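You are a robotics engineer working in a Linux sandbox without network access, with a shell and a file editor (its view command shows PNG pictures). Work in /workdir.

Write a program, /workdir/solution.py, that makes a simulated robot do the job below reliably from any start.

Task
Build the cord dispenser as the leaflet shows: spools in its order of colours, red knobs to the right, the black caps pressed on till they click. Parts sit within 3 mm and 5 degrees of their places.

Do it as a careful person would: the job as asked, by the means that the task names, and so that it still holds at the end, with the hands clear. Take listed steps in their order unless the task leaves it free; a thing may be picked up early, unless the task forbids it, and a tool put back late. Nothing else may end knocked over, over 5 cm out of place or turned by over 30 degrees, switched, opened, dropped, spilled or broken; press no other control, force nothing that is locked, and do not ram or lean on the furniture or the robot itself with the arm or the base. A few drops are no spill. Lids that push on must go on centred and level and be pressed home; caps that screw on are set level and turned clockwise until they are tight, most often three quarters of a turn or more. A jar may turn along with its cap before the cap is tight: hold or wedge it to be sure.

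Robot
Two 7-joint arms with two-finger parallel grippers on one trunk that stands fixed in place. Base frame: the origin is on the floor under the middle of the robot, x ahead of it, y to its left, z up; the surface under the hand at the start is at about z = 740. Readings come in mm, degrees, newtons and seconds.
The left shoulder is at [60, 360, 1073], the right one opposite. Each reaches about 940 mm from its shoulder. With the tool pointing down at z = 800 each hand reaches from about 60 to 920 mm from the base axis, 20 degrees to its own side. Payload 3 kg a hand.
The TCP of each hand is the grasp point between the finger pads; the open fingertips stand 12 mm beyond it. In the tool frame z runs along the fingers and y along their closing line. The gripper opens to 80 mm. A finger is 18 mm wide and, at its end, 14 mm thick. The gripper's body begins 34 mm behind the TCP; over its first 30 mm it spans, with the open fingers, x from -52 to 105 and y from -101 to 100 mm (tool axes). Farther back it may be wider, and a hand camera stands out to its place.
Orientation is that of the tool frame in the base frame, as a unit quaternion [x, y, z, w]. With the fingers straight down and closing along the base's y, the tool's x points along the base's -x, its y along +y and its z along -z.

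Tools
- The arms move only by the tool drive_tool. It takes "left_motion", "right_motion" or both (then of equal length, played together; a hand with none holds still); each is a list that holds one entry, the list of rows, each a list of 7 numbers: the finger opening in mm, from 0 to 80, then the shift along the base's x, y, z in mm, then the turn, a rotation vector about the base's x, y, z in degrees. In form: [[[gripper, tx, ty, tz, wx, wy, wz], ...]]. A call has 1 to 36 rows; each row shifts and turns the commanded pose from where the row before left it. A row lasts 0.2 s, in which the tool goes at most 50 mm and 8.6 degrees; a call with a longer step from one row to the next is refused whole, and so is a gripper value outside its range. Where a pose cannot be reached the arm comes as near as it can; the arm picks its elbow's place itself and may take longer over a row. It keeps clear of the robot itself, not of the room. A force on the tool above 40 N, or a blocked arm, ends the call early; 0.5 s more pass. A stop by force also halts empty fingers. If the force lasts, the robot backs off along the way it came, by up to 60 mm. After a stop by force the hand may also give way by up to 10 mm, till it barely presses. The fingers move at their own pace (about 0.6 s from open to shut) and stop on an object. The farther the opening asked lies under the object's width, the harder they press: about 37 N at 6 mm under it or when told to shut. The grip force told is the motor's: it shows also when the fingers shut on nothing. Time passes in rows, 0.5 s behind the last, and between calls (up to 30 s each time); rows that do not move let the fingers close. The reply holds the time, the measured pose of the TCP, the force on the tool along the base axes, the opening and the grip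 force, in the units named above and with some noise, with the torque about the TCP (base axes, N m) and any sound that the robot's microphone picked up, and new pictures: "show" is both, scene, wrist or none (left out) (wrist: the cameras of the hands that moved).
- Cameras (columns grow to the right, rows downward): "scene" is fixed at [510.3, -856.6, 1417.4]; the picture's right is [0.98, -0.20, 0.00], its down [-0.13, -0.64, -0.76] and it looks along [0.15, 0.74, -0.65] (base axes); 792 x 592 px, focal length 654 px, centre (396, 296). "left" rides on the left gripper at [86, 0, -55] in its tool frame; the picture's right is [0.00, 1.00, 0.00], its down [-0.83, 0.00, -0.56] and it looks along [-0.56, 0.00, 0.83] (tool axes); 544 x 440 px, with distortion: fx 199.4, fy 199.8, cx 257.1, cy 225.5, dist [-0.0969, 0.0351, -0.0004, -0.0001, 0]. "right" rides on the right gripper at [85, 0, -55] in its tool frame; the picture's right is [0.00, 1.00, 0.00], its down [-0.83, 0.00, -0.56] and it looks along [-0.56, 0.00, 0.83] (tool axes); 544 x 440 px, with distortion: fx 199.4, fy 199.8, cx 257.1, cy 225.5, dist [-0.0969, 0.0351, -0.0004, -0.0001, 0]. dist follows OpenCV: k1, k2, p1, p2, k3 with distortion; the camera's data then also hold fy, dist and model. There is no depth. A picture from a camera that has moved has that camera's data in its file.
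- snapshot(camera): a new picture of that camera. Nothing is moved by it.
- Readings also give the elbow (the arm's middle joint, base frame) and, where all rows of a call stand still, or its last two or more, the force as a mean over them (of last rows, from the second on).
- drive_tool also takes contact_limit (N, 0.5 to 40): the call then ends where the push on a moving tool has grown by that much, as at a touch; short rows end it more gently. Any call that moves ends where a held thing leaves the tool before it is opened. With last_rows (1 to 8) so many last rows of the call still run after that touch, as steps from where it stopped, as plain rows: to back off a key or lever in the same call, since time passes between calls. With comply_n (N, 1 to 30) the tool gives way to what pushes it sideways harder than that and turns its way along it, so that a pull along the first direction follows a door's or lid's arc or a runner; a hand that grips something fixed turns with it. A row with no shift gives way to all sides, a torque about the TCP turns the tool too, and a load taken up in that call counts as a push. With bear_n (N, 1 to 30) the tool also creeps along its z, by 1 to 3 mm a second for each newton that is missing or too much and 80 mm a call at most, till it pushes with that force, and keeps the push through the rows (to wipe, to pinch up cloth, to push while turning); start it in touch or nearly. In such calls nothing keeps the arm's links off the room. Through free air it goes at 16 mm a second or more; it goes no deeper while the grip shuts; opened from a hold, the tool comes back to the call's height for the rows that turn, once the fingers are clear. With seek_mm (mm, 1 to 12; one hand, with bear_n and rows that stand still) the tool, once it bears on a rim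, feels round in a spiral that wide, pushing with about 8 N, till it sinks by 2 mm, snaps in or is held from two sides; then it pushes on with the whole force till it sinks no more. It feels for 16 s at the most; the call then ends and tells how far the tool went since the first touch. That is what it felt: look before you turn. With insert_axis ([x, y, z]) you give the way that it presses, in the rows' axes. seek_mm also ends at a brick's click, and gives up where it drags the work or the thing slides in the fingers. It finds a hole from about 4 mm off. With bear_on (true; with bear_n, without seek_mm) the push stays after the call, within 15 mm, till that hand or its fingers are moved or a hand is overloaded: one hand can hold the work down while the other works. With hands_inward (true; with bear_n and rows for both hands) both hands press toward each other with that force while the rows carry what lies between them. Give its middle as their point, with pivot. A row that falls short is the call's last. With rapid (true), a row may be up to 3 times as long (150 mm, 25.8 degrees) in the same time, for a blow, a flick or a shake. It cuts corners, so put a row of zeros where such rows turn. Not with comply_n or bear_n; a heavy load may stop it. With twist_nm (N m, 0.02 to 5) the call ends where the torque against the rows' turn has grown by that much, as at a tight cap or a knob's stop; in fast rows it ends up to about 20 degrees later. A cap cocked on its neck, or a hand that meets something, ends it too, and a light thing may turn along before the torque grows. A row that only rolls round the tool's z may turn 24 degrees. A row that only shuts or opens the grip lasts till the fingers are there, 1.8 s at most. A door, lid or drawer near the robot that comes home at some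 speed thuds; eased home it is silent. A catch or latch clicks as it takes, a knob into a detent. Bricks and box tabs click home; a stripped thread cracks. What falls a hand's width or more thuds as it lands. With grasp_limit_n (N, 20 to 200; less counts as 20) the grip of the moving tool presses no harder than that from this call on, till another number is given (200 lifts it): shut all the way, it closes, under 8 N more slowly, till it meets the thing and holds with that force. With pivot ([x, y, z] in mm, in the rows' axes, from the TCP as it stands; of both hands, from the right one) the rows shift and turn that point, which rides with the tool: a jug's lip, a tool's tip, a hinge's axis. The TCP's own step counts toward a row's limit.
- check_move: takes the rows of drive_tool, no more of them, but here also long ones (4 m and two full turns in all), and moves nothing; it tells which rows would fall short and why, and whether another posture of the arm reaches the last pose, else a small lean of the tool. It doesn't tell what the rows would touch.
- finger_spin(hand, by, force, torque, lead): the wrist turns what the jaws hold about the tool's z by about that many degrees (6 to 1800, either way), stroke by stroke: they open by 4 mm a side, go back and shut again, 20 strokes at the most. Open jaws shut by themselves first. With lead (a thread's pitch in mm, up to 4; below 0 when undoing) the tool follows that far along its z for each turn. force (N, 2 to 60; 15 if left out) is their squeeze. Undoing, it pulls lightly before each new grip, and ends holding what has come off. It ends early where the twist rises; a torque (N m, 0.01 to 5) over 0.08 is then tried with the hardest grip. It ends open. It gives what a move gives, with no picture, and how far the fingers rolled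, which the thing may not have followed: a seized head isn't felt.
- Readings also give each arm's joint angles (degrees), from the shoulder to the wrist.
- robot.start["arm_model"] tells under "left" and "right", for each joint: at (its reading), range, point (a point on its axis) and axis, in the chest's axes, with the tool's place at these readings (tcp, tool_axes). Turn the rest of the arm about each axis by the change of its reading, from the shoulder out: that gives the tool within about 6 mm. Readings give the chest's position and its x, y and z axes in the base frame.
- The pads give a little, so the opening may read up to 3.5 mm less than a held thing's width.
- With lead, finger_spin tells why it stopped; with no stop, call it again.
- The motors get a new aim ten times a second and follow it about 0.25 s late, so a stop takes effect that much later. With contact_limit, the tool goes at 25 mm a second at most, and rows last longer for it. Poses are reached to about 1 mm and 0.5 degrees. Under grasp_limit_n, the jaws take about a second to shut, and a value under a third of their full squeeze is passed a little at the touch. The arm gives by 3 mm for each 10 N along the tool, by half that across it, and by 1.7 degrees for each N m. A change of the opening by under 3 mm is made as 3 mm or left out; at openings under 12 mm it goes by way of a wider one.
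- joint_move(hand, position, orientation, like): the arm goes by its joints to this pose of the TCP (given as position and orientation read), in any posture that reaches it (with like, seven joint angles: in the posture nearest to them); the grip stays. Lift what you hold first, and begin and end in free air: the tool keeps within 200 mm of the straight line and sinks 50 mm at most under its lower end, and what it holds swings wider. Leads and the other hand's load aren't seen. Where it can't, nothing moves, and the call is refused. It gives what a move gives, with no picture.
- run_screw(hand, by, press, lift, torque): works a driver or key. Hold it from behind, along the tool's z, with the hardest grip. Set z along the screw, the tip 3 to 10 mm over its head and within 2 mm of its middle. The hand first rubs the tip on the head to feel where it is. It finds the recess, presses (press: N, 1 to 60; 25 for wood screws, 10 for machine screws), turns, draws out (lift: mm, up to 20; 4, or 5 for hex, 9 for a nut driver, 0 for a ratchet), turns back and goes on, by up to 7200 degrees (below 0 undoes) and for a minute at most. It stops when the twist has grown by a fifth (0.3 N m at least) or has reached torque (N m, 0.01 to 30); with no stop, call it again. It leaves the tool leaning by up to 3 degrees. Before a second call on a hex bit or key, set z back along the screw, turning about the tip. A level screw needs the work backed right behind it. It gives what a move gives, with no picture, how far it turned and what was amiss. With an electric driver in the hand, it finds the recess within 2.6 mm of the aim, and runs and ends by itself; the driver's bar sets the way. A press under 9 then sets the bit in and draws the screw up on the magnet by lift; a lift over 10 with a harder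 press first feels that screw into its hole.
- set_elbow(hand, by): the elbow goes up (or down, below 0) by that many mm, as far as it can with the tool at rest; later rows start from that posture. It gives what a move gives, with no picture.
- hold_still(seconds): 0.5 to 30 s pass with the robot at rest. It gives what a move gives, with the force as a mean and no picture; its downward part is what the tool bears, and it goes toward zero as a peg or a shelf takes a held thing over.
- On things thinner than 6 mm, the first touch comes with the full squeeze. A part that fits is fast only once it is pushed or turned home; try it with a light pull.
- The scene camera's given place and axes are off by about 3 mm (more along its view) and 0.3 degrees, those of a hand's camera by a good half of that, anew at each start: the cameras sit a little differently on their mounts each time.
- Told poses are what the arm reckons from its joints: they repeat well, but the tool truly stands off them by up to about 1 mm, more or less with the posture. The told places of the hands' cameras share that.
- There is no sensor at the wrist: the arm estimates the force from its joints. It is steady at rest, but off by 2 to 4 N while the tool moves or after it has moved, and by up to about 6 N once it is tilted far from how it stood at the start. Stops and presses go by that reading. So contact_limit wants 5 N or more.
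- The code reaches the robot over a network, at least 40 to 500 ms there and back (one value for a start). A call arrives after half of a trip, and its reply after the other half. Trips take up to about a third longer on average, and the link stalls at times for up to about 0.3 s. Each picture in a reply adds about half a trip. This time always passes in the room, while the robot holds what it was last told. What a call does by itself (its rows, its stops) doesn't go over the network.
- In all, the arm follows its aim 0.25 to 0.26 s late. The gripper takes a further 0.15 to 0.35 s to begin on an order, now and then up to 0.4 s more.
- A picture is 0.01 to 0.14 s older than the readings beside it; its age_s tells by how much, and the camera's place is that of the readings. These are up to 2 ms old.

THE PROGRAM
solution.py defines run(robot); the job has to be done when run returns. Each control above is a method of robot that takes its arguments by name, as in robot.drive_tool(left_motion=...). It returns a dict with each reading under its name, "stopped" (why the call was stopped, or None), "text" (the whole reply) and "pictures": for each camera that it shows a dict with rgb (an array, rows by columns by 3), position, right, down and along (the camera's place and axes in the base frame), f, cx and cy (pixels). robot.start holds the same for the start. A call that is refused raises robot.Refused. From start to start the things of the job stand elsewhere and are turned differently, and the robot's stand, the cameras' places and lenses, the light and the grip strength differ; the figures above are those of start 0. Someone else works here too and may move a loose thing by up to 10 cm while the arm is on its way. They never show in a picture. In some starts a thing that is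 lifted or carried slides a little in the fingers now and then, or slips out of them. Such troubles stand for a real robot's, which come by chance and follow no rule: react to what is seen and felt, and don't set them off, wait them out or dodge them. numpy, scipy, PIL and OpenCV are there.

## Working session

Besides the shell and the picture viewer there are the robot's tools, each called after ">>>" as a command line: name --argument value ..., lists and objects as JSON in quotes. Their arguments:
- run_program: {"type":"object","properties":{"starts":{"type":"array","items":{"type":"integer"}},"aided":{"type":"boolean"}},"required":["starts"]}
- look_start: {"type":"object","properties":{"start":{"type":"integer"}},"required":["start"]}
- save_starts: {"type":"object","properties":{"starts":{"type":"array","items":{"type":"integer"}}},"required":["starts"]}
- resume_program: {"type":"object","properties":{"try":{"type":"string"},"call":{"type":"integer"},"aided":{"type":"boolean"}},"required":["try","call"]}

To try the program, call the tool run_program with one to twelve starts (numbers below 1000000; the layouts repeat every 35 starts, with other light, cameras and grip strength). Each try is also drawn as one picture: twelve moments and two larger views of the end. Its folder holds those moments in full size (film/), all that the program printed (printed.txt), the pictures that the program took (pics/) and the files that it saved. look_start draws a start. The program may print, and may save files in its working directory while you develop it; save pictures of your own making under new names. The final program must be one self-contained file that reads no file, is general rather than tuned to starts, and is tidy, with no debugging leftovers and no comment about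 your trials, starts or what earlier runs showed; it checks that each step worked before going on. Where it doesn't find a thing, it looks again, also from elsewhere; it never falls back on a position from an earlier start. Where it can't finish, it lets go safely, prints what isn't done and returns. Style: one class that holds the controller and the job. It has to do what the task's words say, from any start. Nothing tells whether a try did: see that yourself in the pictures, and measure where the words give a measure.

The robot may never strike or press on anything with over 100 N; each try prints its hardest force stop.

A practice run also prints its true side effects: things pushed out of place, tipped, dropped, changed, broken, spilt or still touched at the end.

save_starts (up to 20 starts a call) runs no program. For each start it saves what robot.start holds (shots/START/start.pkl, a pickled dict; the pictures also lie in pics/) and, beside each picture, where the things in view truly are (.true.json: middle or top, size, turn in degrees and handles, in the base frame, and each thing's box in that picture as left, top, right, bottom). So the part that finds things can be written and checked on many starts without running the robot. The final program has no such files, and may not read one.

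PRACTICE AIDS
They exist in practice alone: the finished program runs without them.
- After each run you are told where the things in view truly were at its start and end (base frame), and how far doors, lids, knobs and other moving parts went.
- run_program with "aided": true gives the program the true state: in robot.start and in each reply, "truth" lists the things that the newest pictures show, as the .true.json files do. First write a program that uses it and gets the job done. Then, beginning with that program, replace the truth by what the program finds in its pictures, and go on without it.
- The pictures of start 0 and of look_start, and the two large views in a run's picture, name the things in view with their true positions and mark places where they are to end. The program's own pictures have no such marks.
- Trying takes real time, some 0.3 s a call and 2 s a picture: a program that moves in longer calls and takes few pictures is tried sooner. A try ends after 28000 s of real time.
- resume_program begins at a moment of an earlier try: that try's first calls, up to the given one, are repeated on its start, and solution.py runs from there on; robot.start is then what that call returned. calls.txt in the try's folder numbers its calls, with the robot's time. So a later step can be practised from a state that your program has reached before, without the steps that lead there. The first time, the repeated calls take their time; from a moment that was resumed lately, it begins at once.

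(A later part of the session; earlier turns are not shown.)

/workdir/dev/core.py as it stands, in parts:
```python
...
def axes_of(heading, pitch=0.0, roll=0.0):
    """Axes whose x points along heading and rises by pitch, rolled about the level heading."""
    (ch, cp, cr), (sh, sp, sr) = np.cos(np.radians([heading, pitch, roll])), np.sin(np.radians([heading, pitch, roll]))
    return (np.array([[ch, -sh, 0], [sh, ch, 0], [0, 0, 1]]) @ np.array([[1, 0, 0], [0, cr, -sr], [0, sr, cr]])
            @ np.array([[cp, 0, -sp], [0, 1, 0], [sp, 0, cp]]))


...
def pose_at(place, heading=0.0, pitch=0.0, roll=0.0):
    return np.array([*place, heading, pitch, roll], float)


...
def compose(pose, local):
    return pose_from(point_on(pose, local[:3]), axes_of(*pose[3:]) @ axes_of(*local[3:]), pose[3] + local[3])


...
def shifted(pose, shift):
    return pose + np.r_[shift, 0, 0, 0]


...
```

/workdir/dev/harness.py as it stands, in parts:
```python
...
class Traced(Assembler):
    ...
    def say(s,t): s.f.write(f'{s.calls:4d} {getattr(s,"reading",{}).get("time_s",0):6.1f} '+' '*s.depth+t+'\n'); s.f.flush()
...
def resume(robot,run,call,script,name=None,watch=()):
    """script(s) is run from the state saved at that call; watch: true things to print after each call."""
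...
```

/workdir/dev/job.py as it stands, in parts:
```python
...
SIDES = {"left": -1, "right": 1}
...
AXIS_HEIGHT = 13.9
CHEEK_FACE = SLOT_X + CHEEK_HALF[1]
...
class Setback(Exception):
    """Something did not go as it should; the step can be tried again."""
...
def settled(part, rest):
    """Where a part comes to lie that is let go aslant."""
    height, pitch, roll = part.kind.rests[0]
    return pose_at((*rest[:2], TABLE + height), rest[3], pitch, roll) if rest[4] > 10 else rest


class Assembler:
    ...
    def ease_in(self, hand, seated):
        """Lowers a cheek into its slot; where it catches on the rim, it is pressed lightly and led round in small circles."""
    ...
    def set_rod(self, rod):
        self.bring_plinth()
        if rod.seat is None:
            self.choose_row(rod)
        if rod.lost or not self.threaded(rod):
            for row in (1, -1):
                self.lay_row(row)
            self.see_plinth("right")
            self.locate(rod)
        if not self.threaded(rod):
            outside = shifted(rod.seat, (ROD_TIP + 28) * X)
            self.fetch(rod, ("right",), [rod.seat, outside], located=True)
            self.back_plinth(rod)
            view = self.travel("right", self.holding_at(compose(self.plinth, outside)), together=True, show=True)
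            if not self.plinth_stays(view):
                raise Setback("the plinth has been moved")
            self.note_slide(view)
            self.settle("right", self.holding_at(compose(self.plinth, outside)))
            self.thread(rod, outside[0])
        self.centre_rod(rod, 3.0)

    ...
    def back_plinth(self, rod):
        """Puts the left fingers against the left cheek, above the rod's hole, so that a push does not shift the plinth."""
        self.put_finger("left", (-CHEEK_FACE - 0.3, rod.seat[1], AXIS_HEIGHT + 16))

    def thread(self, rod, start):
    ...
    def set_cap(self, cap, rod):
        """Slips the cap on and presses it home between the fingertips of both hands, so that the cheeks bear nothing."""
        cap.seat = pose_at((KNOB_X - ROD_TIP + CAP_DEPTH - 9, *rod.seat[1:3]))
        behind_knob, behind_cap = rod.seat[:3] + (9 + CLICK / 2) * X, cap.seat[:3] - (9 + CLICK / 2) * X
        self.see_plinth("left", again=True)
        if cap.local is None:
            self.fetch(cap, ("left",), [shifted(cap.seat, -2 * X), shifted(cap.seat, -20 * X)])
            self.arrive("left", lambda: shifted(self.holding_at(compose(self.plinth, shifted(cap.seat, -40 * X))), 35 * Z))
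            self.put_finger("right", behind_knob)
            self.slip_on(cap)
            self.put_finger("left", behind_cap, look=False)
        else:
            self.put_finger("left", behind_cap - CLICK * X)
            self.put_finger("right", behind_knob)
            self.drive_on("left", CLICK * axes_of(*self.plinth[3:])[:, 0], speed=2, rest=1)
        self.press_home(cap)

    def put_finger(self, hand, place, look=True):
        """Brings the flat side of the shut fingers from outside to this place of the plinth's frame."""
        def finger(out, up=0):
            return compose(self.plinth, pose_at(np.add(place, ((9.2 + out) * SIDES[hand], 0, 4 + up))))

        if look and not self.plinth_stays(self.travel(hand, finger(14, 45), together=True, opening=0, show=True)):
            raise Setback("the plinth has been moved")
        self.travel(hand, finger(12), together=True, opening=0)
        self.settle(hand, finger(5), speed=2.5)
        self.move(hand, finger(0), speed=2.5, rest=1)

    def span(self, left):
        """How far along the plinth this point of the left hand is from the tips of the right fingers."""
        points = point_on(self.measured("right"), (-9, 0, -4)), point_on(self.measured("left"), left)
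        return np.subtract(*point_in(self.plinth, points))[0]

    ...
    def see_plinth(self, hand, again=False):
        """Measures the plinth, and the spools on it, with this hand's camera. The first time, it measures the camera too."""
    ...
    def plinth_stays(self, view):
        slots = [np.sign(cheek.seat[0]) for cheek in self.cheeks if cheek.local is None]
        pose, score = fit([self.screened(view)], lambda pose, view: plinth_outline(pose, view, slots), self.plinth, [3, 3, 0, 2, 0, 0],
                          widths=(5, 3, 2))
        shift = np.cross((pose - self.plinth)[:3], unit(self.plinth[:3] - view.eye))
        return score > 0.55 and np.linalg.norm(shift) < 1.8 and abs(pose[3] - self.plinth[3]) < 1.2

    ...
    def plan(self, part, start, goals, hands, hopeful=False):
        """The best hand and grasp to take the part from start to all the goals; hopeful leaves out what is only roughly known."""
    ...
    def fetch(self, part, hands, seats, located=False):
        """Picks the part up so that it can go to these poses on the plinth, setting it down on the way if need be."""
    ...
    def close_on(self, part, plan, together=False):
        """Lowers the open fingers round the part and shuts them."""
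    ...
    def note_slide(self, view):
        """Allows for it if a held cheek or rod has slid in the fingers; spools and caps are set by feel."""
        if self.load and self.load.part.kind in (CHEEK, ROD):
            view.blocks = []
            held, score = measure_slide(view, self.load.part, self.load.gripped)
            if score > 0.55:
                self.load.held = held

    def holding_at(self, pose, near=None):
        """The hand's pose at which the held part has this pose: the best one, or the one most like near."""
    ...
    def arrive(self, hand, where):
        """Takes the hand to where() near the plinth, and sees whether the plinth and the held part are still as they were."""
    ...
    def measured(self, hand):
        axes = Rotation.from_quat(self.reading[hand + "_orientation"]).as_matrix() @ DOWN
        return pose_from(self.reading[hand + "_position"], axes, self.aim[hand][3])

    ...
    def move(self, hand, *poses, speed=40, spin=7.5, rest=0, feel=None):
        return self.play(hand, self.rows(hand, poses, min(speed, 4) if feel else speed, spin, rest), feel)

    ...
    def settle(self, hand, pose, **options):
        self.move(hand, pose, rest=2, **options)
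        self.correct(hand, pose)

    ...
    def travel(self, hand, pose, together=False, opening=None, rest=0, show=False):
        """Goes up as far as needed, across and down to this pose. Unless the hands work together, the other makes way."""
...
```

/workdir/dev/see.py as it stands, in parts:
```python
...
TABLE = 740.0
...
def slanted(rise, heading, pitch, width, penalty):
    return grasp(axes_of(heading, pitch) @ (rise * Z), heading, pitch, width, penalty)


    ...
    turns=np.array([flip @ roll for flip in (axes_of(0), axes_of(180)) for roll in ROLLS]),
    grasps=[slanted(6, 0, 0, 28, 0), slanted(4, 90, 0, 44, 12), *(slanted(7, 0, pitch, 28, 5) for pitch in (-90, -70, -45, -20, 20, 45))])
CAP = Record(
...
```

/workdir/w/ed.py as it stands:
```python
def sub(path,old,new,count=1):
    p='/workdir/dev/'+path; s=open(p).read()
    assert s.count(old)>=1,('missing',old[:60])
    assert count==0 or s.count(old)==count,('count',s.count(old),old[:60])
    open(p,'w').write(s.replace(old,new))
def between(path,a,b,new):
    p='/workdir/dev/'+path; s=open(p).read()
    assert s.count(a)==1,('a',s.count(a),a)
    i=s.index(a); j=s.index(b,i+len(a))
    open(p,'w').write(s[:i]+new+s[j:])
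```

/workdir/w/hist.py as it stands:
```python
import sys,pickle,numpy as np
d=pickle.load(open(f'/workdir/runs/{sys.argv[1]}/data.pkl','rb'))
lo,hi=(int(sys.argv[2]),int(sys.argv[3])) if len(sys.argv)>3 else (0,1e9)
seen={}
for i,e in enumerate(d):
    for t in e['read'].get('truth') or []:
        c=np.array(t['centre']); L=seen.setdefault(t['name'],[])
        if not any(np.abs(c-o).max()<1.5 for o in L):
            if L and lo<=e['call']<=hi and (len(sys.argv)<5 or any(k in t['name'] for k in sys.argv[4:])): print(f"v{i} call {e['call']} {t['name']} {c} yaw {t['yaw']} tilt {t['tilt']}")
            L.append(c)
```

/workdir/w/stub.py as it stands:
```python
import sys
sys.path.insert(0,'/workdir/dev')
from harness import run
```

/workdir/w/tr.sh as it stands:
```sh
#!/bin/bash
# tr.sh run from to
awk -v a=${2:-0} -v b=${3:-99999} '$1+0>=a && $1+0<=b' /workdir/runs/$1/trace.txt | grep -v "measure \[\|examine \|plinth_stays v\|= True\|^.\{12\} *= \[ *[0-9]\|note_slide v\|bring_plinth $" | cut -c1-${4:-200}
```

View /workdir/w/a.png

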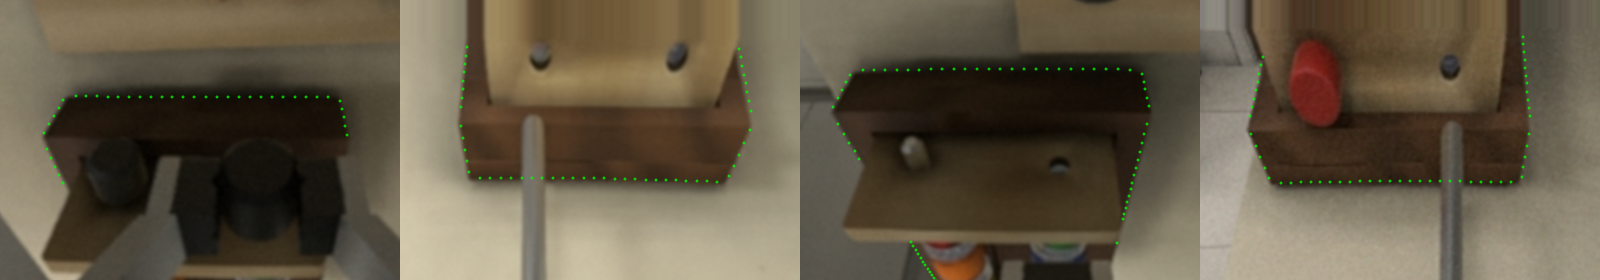

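```bash
cd /workdir/w; python3 - <<'E'
from ed import *
sub('job.py','''            view = self.travel("right", self.holding_at(compose(self.plinth, outside)), together=True, show=True)
            if not self.plinth_stays(view):
                raise Setback("the plinth has been moved")
            self.note_slide(view)
''','''            self.note_slide(self.travel("right", self.holding_at(compose(self.plinth, outside)), together=True, show=True))
''')
sub('job.py','''        self.put_finger("left", (-CHEEK_FACE - 0.3, rod.seat[1], AXIS_HEIGHT + 16))
''','''        place = (-CHEEK_FACE - 0.3, rod.seat[1], AXIS_HEIGHT + 18)
        above = shifted(self.finger_at("left", place, 14), 45 * Z)
        if not self.plinth_stays(self.travel("left", above, together=True, opening=0, show=True)):
            self.see_plinth("left", again=True)
        self.put_finger("left", place)
''')
between('job.py','    def put_finger(self','    def span(self','''    def finger_at(self, hand, place, gap=0.0):
        """The hand's pose at which the flat side of its shut fingers stands so far outside this place of the plinth's frame."""
        return compose(self.plinth, pose_at(np.add(place, ((9.2 + gap) * SIDES[hand], 0, 4))))

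    def put_finger(self, hand, place):
        self.travel(hand, self.finger_at(hand, place, 12), together=True, opening=0)
        self.settle(hand, self.finger_at(hand, place, 5), speed=2.5)
        self.move(hand, self.finger_at(hand, place), speed=2.5, rest=1)

''')
sub('job.py','self.put_finger("left", behind_cap, look=False)','self.put_finger("left", behind_cap)')
sub('job.py','between the fingertips of both hands','between the fingers of both hands')
sub('job.py','from the tips of the right fingers','from the side of the right fingers')
E
./tr.sh 028_start4 55 90 250; python3 hist.py 028_start4 0 100 fern
```

```text
  56  158.0    =  [755.2  79.5 765.3  89.7   0.    0. ] true-est [ 0.5  0.2 -0.3] yaw 0.0 tilt 90
  56  158.0   close_on green spool plan(left [0. 0. 6. 0. 0. 0.] at [755.2  79.5 771.3 -90.3   0.    0. ] cost 1)
  60  167.5    SETBACK the fingers did not get hold of the green spool
  60  167.5 recover 
  62  170.1 see_plinth left
  64  175.4  = [v25 v26] plinth [661.3 -72.2 769.1 -90.3] true-est [-0.3  1.2  0.3] 
  64  175.4 set_spool green spool
  64  175.4  fetch green spool [left right] [[-45.9  28.   14.5   0.    0.    0. ]]
  64  175.4   locate green spool
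  66  181.6    =  [755.1  79.5 765.3  90.    0.    0. ] true-est [ 0.5  0.1 -0.3] yaw 0.0 tilt 90
  66  181.6   close_on green spool plan(left [  2.4   0.    6.6   0.  -20.    0. ] at [755.1  77.1 771.9 -90.  -20.    0. ] cost 26)
  71  193.3    SETBACK the fingers did not get hold of the green spool
  71  193.3 recover 
  73  196.0 see_plinth left
  75  201.5  = [v29 v30] plinth [661.3 -72.  769.1 -90.3] true-est [-0.3  1.   0.3] 
  75  201.5 set_spool green spool
  75  201.5  fetch green spool [left right] [[-45.9  28.   14.5   0.    0.    0. ]]
  75  201.5   locate green spool
  77  207.6    =  [755.4  79.5 765.3  89.7   0.    0. ] true-est [ 0.5  0.4 -0.3] yaw 0.0 tilt 90
  77  207.6   close_on green spool plan(left [-2.4  0.   6.6  0.  20.   0. ] at [755.4  81.9 771.9 -90.3  20.    0. ] cost 28)
  82  219.1    SETBACK the fingers did not get hold of the green spool
  82  219.1 recover 
  84  221.7 see_plinth left
  86  227.2  = [v33 v34] plinth [661.2 -72.1 769.2 -90.3] true-est [-0.2  1.1  0.3] 
  86  227.2 set_spool green spool
  86  227.2  fetch green spool [left right] [[-45.9  28.   14.5   0.    0.    0. ]]
  86  227.2   locate green spool
  88  233.3    =  [756.4  79.6 765.3  90.7   0.    0. ] true-est [ 0.5  0.4 -0.3] yaw 0.0 tilt 90
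  88  233.3   close_on green spool plan(left [0. 0. 6. 0. 0. 0.] at [756.4  79.6 771.3 -89.3   0.    0. ] cost 32)
v37 call 94 fern cord spool [689. -28. 835.] yaw 14.0 tilt 90
v38 call 100 fern cord spool [690. -25. 782.] yaw 0.0 tilt 90
```

```bash
cd /workdir; for r in runs/028_* runs/026_*; do echo $r $(grep -A8 "close_on" $r/trace.txt | grep -o "=  w [0-9.]*" | cut -c6- | tr '\n' ' '); done; sed -n 57,61p runs/028_start4/calls.txt; sed -n 67,72p runs/028_start4/calls.txt; sed -n 89,93p runs/028_start4/calls.txt;  w/tr.sh 028_start6 20 32 250; python3 w/hist.py 028_start6 0 40 plinth cheek
```

```text
runs/028_start0 8.9 8.9 8.9 27.9 27.9 27.9 27.9 27.9 44.5 27.9 27.9 18.6 18.6 18.6 18.8 18.8
runs/028_start2 9.1 9.1 9.1 28.0 9.1 28.0 44.8 28.0 28.0 44.4 28.0 28.0 18.9 18.5 18.9 18.9 28.0
runs/028_start4 9.0 9.0 9.0 27.9 27.7 44.5 27.7 27.8 44.5 27.9 27.8 18.7 18.7 18.7 18.7 18.7
runs/028_start5 9.0 9.0 9.0 28.0 28.1 28.1 28.1 28.1 28.1 18.8 19.0 18.8 19.0 19.1
runs/028_start6 9.1
runs/028_start7 9.0 9.0 9.0 28.0 27.8 44.8 28.0 28.0 45.0 27.8 28.0 18.8 18.8 18.8 18.8
runs/026_start1 8.9 8.9 8.9 27.8 28.1 28.1 28.1 28.1 27.8 18.9 18.9 18.9 18.9
runs/026_start3 9.0 9.0 9.0 27.9 28.0 27.9 44.5 28.0 27.9 44.7 27.9 27.9 18.8 18.8 19.0 18.9 18.8
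57 160.3 s drive_tool
58 162.7 s drive_tool
59 164.7 s drive_tool
60 167.5 s drive_tool
61 169.3 s drive_tool
67 184.7 s drive_tool
68 185.9 s drive_tool
69 188.3 s drive_tool
70 190.3 s drive_tool
71 193.3 s drive_tool
72 195.2 s drive_tool
89 235.6 s drive_tool
90 236.8 s drive_tool
91 239.2 s drive_tool
92 241.0 s drive_tool
93 242.2 s drive_tool
  23   61.2     OFF right aim [ 750.7 -156.1  801.4    1.     8.     0. ] by [ 0.7  0.6  7.6 -0.5  0.1  0.4] j [14. 47.  2. 91. -6. 35. 20.] 
  24   63.9     OFF right aim [ 750.7 -156.1  801.4    1.     8.     0. ] by [ 1.2  0.5  7.6 -0.5  0.1  0.4] j [15. 47.  2. 91. -6. 34. 21.] 
  25   66.6     OFF right aim [ 750.7 -156.1  801.4    1.     8.     0. ] by [ 0.9  0.8  7.5 -0.5  0.2  0.1] j [15. 47.  2. 91. -6. 34. 21.] 
  26   69.3     OFF right aim [ 750.7 -156.1  801.4    1.     8.     0. ] by [ 1.6  0.8  7.4 -0.5  0.1  0.2] j [15. 47.  2. 91. -6. 35. 21.] 
  27   72.0     OFF right aim [ 750.7 -156.1  801.4    1.     8.     0. ] by [ 0.6  0.6  7.3 -0.6  0.1  0.1] j [15. 47.  2. 91. -6. 35. 21.] 
  28   74.7     OFF right aim [ 750.7 -156.1  801.4    1.     8.     0. ] by [ 1.1 -0.6  6.  -0.2  0.1 -0.1] j [15. 47.  2. 91. -7. 34. 20.] 
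  29   77.4   SETBACK the cheek does not go into the slot
  29   77.4 recover 
  29   77.4  set_down [ 786.7 -319.8  781.4    0.1    0.     0. ]
  30   81.1    measure_slide v10 -> [[ -1.7   0.  -10.6   0.   -8.    0. ] 0.87]
  30   81.1    =  held-gripped [ 0.  0.  0.  0. -0.  0.] true-est [-0.3  1.   0.5] yaw -90.0 tilt 1
  30   81.1   ease_in right [ 786.9 -319.8  792.2    0.1    8.     0. ]
v0 call 1 dispenser cheek [ 786. -399.  781.] yaw -90.0 tilt 0
v9 call 17 dispenser cheek [ 750. -155.  827.] yaw -89.0 tilt 0
v10 call 30 dispenser cheek [ 786. -319.  822.] yaw -90.0 tilt 1
```

```bash
cd /workdir; sed -n 1,60p runs/028_start6/trace.txt | grep -v "measure \[" | sed -n '/set_cheek/,/SETBACK/p' | cut -c1-220 | head -24; cat > solution.py <<'E'
import sys
sys.path.insert(0,'/workdir/dev')
from harness import *
def script(s):
    s.loud=True; p=s.spools['green']
    s.close_on(p,s.plan(p,p.pose,[p.goal],('left',)))
def run(robot): resume(robot,'028_start4',56,script,'close_on',('fern cord spool',))
E
```

```text
   4   17.0 set_cheek right cheek
   4   17.0  see_plinth right
   8   29.6   = [v4 v5 v6] plinth [749.3 -82.6 768.  -89. ] true-est [-0.3  0.6  0. ] 
   8   29.6  fetch right cheek [right left] [[73.5  0.  13.7 90.   0.   0. ]]
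   8   29.6   locate right cheek
   8   29.6    examine right cheek [ 785. -320.  781.    0.    0.    0.]
  10   35.8     = [ 786.7 -319.8  781.4    0.1    0.     0. ]
  10   35.8    =  [ 786.7 -319.8  781.4    0.1    0.     0. ] true-est [-0.7  0.8 -0.4] yaw -90.0 tilt 0
  10   35.8   close_on right cheek plan(right [ 0.  0. 11.  0.  8.  0.] at [ 786.7 -319.8  792.4    0.1    8.     0. ] cost 13)
  15   47.3    =  w 9.1
  16   48.5   = right
  17   52.0  plinth_stays v9
  17   52.0   = True
  17   52.0  note_slide v9
  17   52.0   measure_slide v9 -> [[ -1.7   0.  -10.6   0.   -8.    0. ] 0.93]
  17   52.0   =  held-gripped [ 0.  0.  0.  0. -0.  0.] true-est [-0.1  1.   0.1] yaw -89.0 tilt 0
  17   52.0  ease_in right [ 750.7 -156.1  792.4    1.     8.     0. ]
  23   61.2     OFF right aim [ 750.7 -156.1  801.4    1.     8.     0. ] by [ 0.7  0.6  7.6 -0.5  0.1  0.4] j [14. 47.  2. 91. -6. 35. 20.] 
  24   63.9     OFF right aim [ 750.7 -156.1  801.4    1.     8.     0. ] by [ 1.2  0.5  7.6 -0.5  0.1  0.4] j [15. 47.  2. 91. -6. 34. 21.] 
  25   66.6     OFF right aim [ 750.7 -156.1  801.4    1.     8.     0. ] by [ 0.9  0.8  7.5 -0.5  0.2  0.1] j [15. 47.  2. 91. -6. 34. 21.] 
  26   69.3     OFF right aim [ 750.7 -156.1  801.4    1.     8.     0. ] by [ 1.6  0.8  7.4 -0.5  0.1  0.2] j [15. 47.  2. 91. -6. 35. 21.] 
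  27   72.0     OFF right aim [ 750.7 -156.1  801.4    1.     8.     0. ] by [ 0.6  0.6  7.3 -0.6  0.1  0.1] j [15. 47.  2. 91. -6. 35. 21.] 
  28   74.7     OFF right aim [ 750.7 -156.1  801.4    1.     8.     0. ] by [ 1.1 -0.6  6.  -0.2  0.1 -0.1] j [15. 47.  2. 91. -7. 34. 20.] 
  29   77.4   SETBACK the cheek does not go into the slot
```

>>> resume_program --try "028_start4" --call 56 --aided true

```text
start 4: the program ran to its end; ended at 165 s after 9 calls; force stops 0; side effects: cd fern is still touched; picture: runs/031_start4/film.png
truly, at the start (base frame, mm): dispenser plinth middle [787.0, -119.0, 757.0], turned -87.0 degrees; dispenser cheek middle [832.0, -356.0, 781.0], turned -86.0 degrees; dispenser cheek middle [837.0, -435.0, 781.0], turned -86.0 degrees; cherry cord spool middle [817.0, 80.0, 765.0], turned 0.0 degrees; tangerine cord spool middle [755.0, 160.0, 765.0], turned 0.0 degrees; canary cord spool middle [879.0, 80.0, 765.0], turned 0.0 degrees; fern cord spool middle [755.0, 80.0, 765.0], turned 0.0 degrees; cobalt cord spool middle [879.0, 160.0, 765.0], turned 0.0 degrees; iris cord spool middle [817.0, 160.0, 765.0], turned 0.0 degrees; spool rod middle [685.0, -406.0, 767.0], turned -176.0 degrees; spool rod middle [740.0, -402.0, 767.0], turned -176.0 degrees; rod cap middle [694.0, 160.0, 761.0], turned 180.0 degrees; rod cap middle [694.0, 80.0, 761.0], turned 180.0 degrees; spool pack middle [672.0, 375.0, 759.0], turned -95.0 degrees; spool pack middle [760.0, 375.0, 759.0], turned -84.0 degrees; spool board middle [790.0, 120.0, 749.0], turned -90.0 degrees
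truly, at the end (base frame, mm): dispenser plinth middle [661.0, -71.0, 757.0], turned -90.0 degrees; dispenser cheek middle [660.0, -146.0, 782.0], turned -90.0 degrees; dispenser cheek middle [662.0, 4.0, 782.0], turned -90.0 degrees; cherry cord spool middle [817.0, 80.0, 765.0], turned 0.0 degrees; tangerine cord spool middle [755.0, 160.0, 765.0], turned 0.0 degrees; canary cord spool middle [879.0, 80.0, 765.0], turned 0.0 degrees; fern cord spool middle [755.0, 80.0, 766.0], turned 1.0 degrees; cobalt cord spool middle [879.0, 160.0, 765.0], turned 0.0 degrees; iris cord spool middle [817.0, 160.0, 765.0], turned 0.0 degrees; spool rod middle [685.0, -406.0, 767.0], turned -176.0 degrees; spool rod middle [740.0, -402.0, 767.0], turned -176.0 degrees; rod cap middle [696.0, 160.0, 761.0], turned 0.0 degrees; rod cap middle [696.0, 80.0, 761.0], turned 1.0 degrees; spool board middle [791.0, 120.0, 749.0], turned -90.0 degrees; calculator middle [400.0, -630.0, 810.0], turned 174.0 degrees; spool pack middle [760.0, 375.0, 759.0], turned -84.0 degrees
worst 335.6 far 10  []
```

```bash
cd /workdir; head -14 runs/031_start4/trace.txt | cut -c1-200
```

```text
  56  158.0 close_on green spool plan(left [0. 0. 6. 0. 0. 0.] at [755.2  79.5 771.3 -90.3   0.    0. ] cost 1)
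  57  159.9    left [755.   79.1 798.  -90.2   0.    0. ] F [0.3, 0.0, -0.1] w 38.0  
  57  159.9       
  58  162.5    left [755.2  79.4 772.2 -90.2  -0.    0.2] F [0.1, 1.0, 1.1] w 38.0  
  58  162.5       
  59  164.7    left [755.2  79.4 771.7 -90.2   0.    0. ] F [0.6, 1.0, -0.7] w 27.7  
  59  164.7       
  59  164.7  =  w 27.7
  59  164.7 dispenser cheek [ 1.5 -1.   0.3] 0
  59  164.7 dispenser cheek [-1.5  1.   0.3] 0
  59  164.7 fern cord spool [-105.3   66.   -16.3] 1.0
  59  164.7 cobalt cord spool [-231.   190.   -17.3] 0
  59  164.7 iris cord spool [-276.7  128.   -17.3] 0
  59  164.7 cherry cord spool [-105.3  184.   -17.3] 0
```

```bash
cd /workdir/w; python3 - <<'E'
from ed import *
sub('see.py','''grasps=[slanted(6, 0, 0, 28, 0), slanted(4, 90, 0, 44, 12), *(slanted(7, 0, pitch, 28, 5) for pitch in (-90, -70, -45, -20, 20, 45))])''',
'''grasps=[slanted(7.5, 0, 0, 28, 0), slanted(4, 90, 0, 44, 12), *(slanted(9, 0, pitch, 28, 5) for pitch in (-20, 20)),
            *(slanted(7, 0, pitch, 28, 15) for pitch in (-90, -70, -45, 45))])''')
E
cd ..; grep -h -A12 "ease_in" runs/02[4-8]_*/trace.txt | grep "ease_in\|OFF\|let_go" | cut -c1-110 | awk '/ease_in/{s=$1;n=0} /OFF/{n++} /let_go/{printf "%d(%d) ", $1-s, n}'; cat > solution.py <<'E'
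import sys
sys.path.insert(0,'/workdir/dev')
from harness import *
def script(s):
    c=s.cheeks[0]
    hand=s.fetch(c,("right","left"),[c.seat])
    s.arrive(hand, lambda: shifted(s.holding_at(c.goal), 45 * Z))
    for dx,dy in [(0,0),(-1,0),(1,0),(-2,0),(2,0),(-3,0),(3,0),(0,-1),(0,1),(0,-2),(0,2),(0,-3),(0,3),(0,0)]:
        seated=s.holding_at(compose(c.goal,pose_at((dx,dy,0))))
        s.settle(hand, shifted(seated, 19 * Z), speed=8); a=s.measured(hand)-seated
        s.move(hand, shifted(seated, 11 * Z), speed=2, rest=1); b=s.measured(hand)-seated; f=s.reading['right_force']
        v=s.travel(hand,shifted(seated,30*Z),show=True) if 0 else None
        s.move(hand, shifted(seated, 22 * Z), speed=3, rest=1)
        q=s.robot.snapshot(camera='right')
        s.say(f'TRY {dx} {dy} above {a} down {b} F {f} '+str([(t['centre'],t['yaw']) for t in q['truth'] if 'plinth' in t['name']]))
def run(robot): resume(robot,'028_start6',8,script,'fetch')
E
```

```text
8(0) 7(0) 3(0) 12(0) 3(0) 4(0) 3(0) 8(0) 3(0) 3(0) 5(0) 3(0) 4(0) 4(0) 3(0) 5(0) 5(3) 4(2) 3(1) 7(1) 5(3) 7(1) 5(3) 3(1) 3(1) 4(1) 
```

>>> resume_program --try "028_start6" --call 8 --aided true

```text
start 6: the program ran to its end; ended at 145 s after 86 calls; force stops 0; side effects: cd cheek1 is still touched; picture: runs/032_start6/film.png
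truly, at the start (base frame, mm): dispenser plinth middle [749.0, -82.0, 757.0], turned -89.0 degrees; dispenser cheek middle [786.0, -319.0, 781.0], turned -90.0 degrees; dispenser cheek middle [786.0, -399.0, 781.0], turned -90.0 degrees; cherry cord spool middle [767.0, 130.0, 765.0], turned 0.0 degrees; tangerine cord spool middle [705.0, 210.0, 765.0], turned 0.0 degrees; canary cord spool middle [829.0, 130.0, 765.0], turned 0.0 degrees; fern cord spool middle [705.0, 130.0, 765.0], turned 0.0 degrees; cobalt cord spool middle [829.0, 210.0, 765.0], turned 0.0 degrees; iris cord spool middle [767.0, 210.0, 765.0], turned 0.0 degrees; spool rod middle [636.0, -360.0, 767.0], turned 180.0 degrees; spool rod middle [691.0, -360.0, 767.0], turned 180.0 degrees; rod cap middle [644.0, 210.0, 761.0], turned 180.0 degrees; rod cap middle [644.0, 130.0, 761.0], turned 180.0 degrees; spool pack middle [622.0, 425.0, 759.0], turned -95.0 degrees; spool board middle [740.0, 170.0, 749.0], turned -90.0 degrees; spool pack middle [710.0, 425.0, 759.0], turned -84.0 degrees
truly, at the end (base frame, mm): dispenser plinth middle [747.0, -82.0, 757.0], turned -89.0 degrees; dispenser cheek middle [750.0, -156.0, 804.0], turned -89.0 degrees; dispenser cheek middle [786.0, -399.0, 781.0], turned -90.0 degrees; cherry cord spool middle [767.0, 130.0, 765.0], turned 0.0 degrees; tangerine cord spool middle [705.0, 210.0, 765.0], turned 0.0 degrees; canary cord spool middle [829.0, 130.0, 765.0], turned 0.0 degrees; fern cord spool middle [705.0, 130.0, 765.0], turned 0.0 degrees; iris cord spool middle [767.0, 210.0, 765.0], turned 0.0 degrees; spool rod middle [636.0, -360.0, 767.0], turned 180.0 degrees; spool rod middle [691.0, -360.0, 767.0], turned 180.0 degrees; rod cap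 middle [644.0, 210.0, 761.0], turned 180.0 degrees; rod cap middle [644.0, 130.0, 761.0], turned 180.0 degrees; rod board middle [731.0, -359.0, 753.0], turned -90.0 degrees; leaflet middle [996.0, -100.0, 873.0], turned -96.0 degrees; spool pack middle [622.0, 425.0, 759.0], turned -95.0 degrees; spool pack middle [622.0, 519.0, 759.0], turned -86.0 degrees
worst 337.8 far 11 dispenser cheek [ 0.5  1.7 22.3] 0 []
```

```bash
cd /workdir; grep "TRY\|true-est\|SETB\|Error" runs/032_start6/trace.txt | cut -c1-220
```

```text
  10   35.7   =  [ 786.7 -319.8  781.5    0.1    0.     0. ] true-est [-0.7  0.8 -0.5] yaw -90.0 tilt 0
  15   49.5  =  held-gripped [0. 0. 0. 0. 0. 0.] true-est [-0.7  0.5  0. ] yaw -89.0 tilt 0
  18   55.2 TRY 0 0 above [ 0.4 -0.5 19.1 -0.   0.2  0.3] down [ 0.1 -0.8 14.8  0.1  0.3 -0.2] F [-2.6, -1.8, 1.5] [([749.0, -82.0, 757.0], -89.0)]
  21   60.3 TRY -1 0 above [-0.4 -0.4 19.4  0.1 -0.  -0.2] down [-0.3 -0.7 11.  -0.1  0.1 -0.2] F [0.6, -0.4, 1.2] [([748.0, -82.0, 757.0], -89.0)]
  24   65.3 TRY 1 0 above [ 0.1 -0.4 19.2  0.1 -0.  -0.2] down [ 0.8 -0.1 16.1 -0.   0.6  0. ] F [-4.5, 0.6, 7.6] [([748.0, -82.0, 757.0], -89.0)]
  29   72.7 TRY -2 0 above [-0.4  0.4 19.   0.1 -0.  -0.1] down [-0.1 -0.8 10.7 -0.   0.1 -0.1] F [-1.8, 1.4, 0.7] [([748.0, -82.0, 757.0], -89.0)]
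  35   81.3 TRY 2 0 above [-0.2  0.1 18.7  0.2 -0.  -0.1] down [ 0.9  0.2 16.   0.2  0.5 -0.1] F [-5.0, -1.0, 9.6] [([748.0, -82.0, 757.0], -89.0)]
  40   88.8 TRY -3 0 above [-0.3 -0.  18.8  0.2 -0.  -0.1] down [ 0.3 -0.3 11.  -0.   0.1 -0.1] F [-0.6, 0.1, 0.8] [([747.0, -81.0, 757.0], -89.0)]
  47   98.7 TRY 3 0 above [ 0.2  0.3 18.6  0.3 -0.1 -0.2] down [ 0.9  0.5 16.3  0.1  0.2  0. ] F [-3.7, 0.6, 7.9] [([747.0, -81.0, 757.0], -89.0)]
  51  104.9 TRY 0 -1 above [-0.3 -0.1 19.   0.2 -0.  -0.1] down [ 0.9  0.6 15.8  0.2  0.8 -0.1] F [-4.0, 0.9, 8.9] [([747.0, -82.0, 757.0], -89.0)]
  54  109.9 TRY 0 1 above [-0.2  0.  19.5  0.2 -0.  -0.1] down [ 0.3 -0.7 15.8  0.3  0.1 -0.1] F [-4.4, -2.0, 8.8] [([747.0, -82.0, 757.0], -89.0)]
  58  116.2 TRY 0 -2 above [-0.3 -0.4 19.5  0.1 -0.  -0.1] down [ 0.4 -0.7 16.6 -0.2 -0.2 -0.1] F [-4.5, -0.4, 12.8] [([747.0, -82.0, 757.0], -89.0)]
  62  122.4 TRY 0 2 above [-0.4 -0.4 19.   0.1  0.1  0.2] down [ 1.3  0.5 16.7  0.1  0.2  0.2] F [-0.6, 0.2, 10.1] [([747.0, -82.0, 757.0], -89.0)]
  68  130.9 TRY 0 -3 above [-0.3  0.2 18.8 -0.1 -0.1 -0.2] down [ 0.6  0.6 16.7  0.1  0.1 -0.1] F [-1.2, 1.4, 10.4] [([747.0, -82.0, 757.0], -89.0)]
  72  137.1 TRY 0 3 above [-0.4  0.2 18.9 -0.1 -0.1 -0.2] down [ 1.5  0.2 16.6 -0.   0.3  0.3] F [-2.8, -0.5, 8.4] [([747.0, -82.0, 757.0], -89.0)]
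  77  144.3 TRY 0 0 above [ 0.1 -0.3 19.   0.1 -0.1 -0.2] down [-0.7  0.  16.3 -0.1  0.8 -0.2] F [-6.5, -2.1, 7.3] [([747.0, -82.0, 757.0], -89.0)]
```

```bash
cd /workdir/w; python3 - <<'E'
from ed import *
between('job.py','    def ease_in(self','    def bring_plinth','''    def ease_in(self, hand, seated):
        """Lowers a cheek into its slot, trying further along if it stays on the rim."""
        for along in (0, -1.5, 1.5, -3, 3):
            target = shifted(seated, along * axes_of(seated[3])[:, 0])
            self.settle(hand, shifted(target, 19 * Z), speed=8)
            self.move(hand, shifted(target, 9 * Z), speed=2, rest=1)
            if self.wiggle_down(hand, target, 11):
                home = self.measured(hand)
                home[2] = seated[2] - 3.5
                return self.move(hand, home, speed=3, rest=2)
        raise Setback("the cheek does not go into the slot")

    def wiggle_down(self, hand, target, height):
        """Leads the pressing hand round in small circles until it has sunk to this height above the target."""
        for radius in (1.0, 1.5, 2.0):
            if self.measured(hand)[2] < target[2] + height:
                break
            centre = shifted(self.aim[hand], (target - self.measured(hand))[:3] * [0.5, 0.5, 0])
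            self.move(hand, *(centre + radius * np.array([np.cos(a), np.sin(a), 0, 0.4 * np.sin(2 * a), 0, 0])
                              for a in np.arange(8) * np.pi / 4), centre, rest=1)
        return self.measured(hand)[2] < target[2] + height

''')
between('job.py','def settled(part','class Assembler','''def settled(part, rest):
    """Where a part comes to lie that is let go at this pose: one that is aslant tips down."""
    if not 10 < rest[4] < 80:
        return rest
    height, pitch, roll = part.kind.rests[0]
    return pose_at((*rest[:2], TABLE + height), rest[3], pitch, roll)


''')
E
cd ..; cp w/stub.py solution.py
```

```text
(no output)
```

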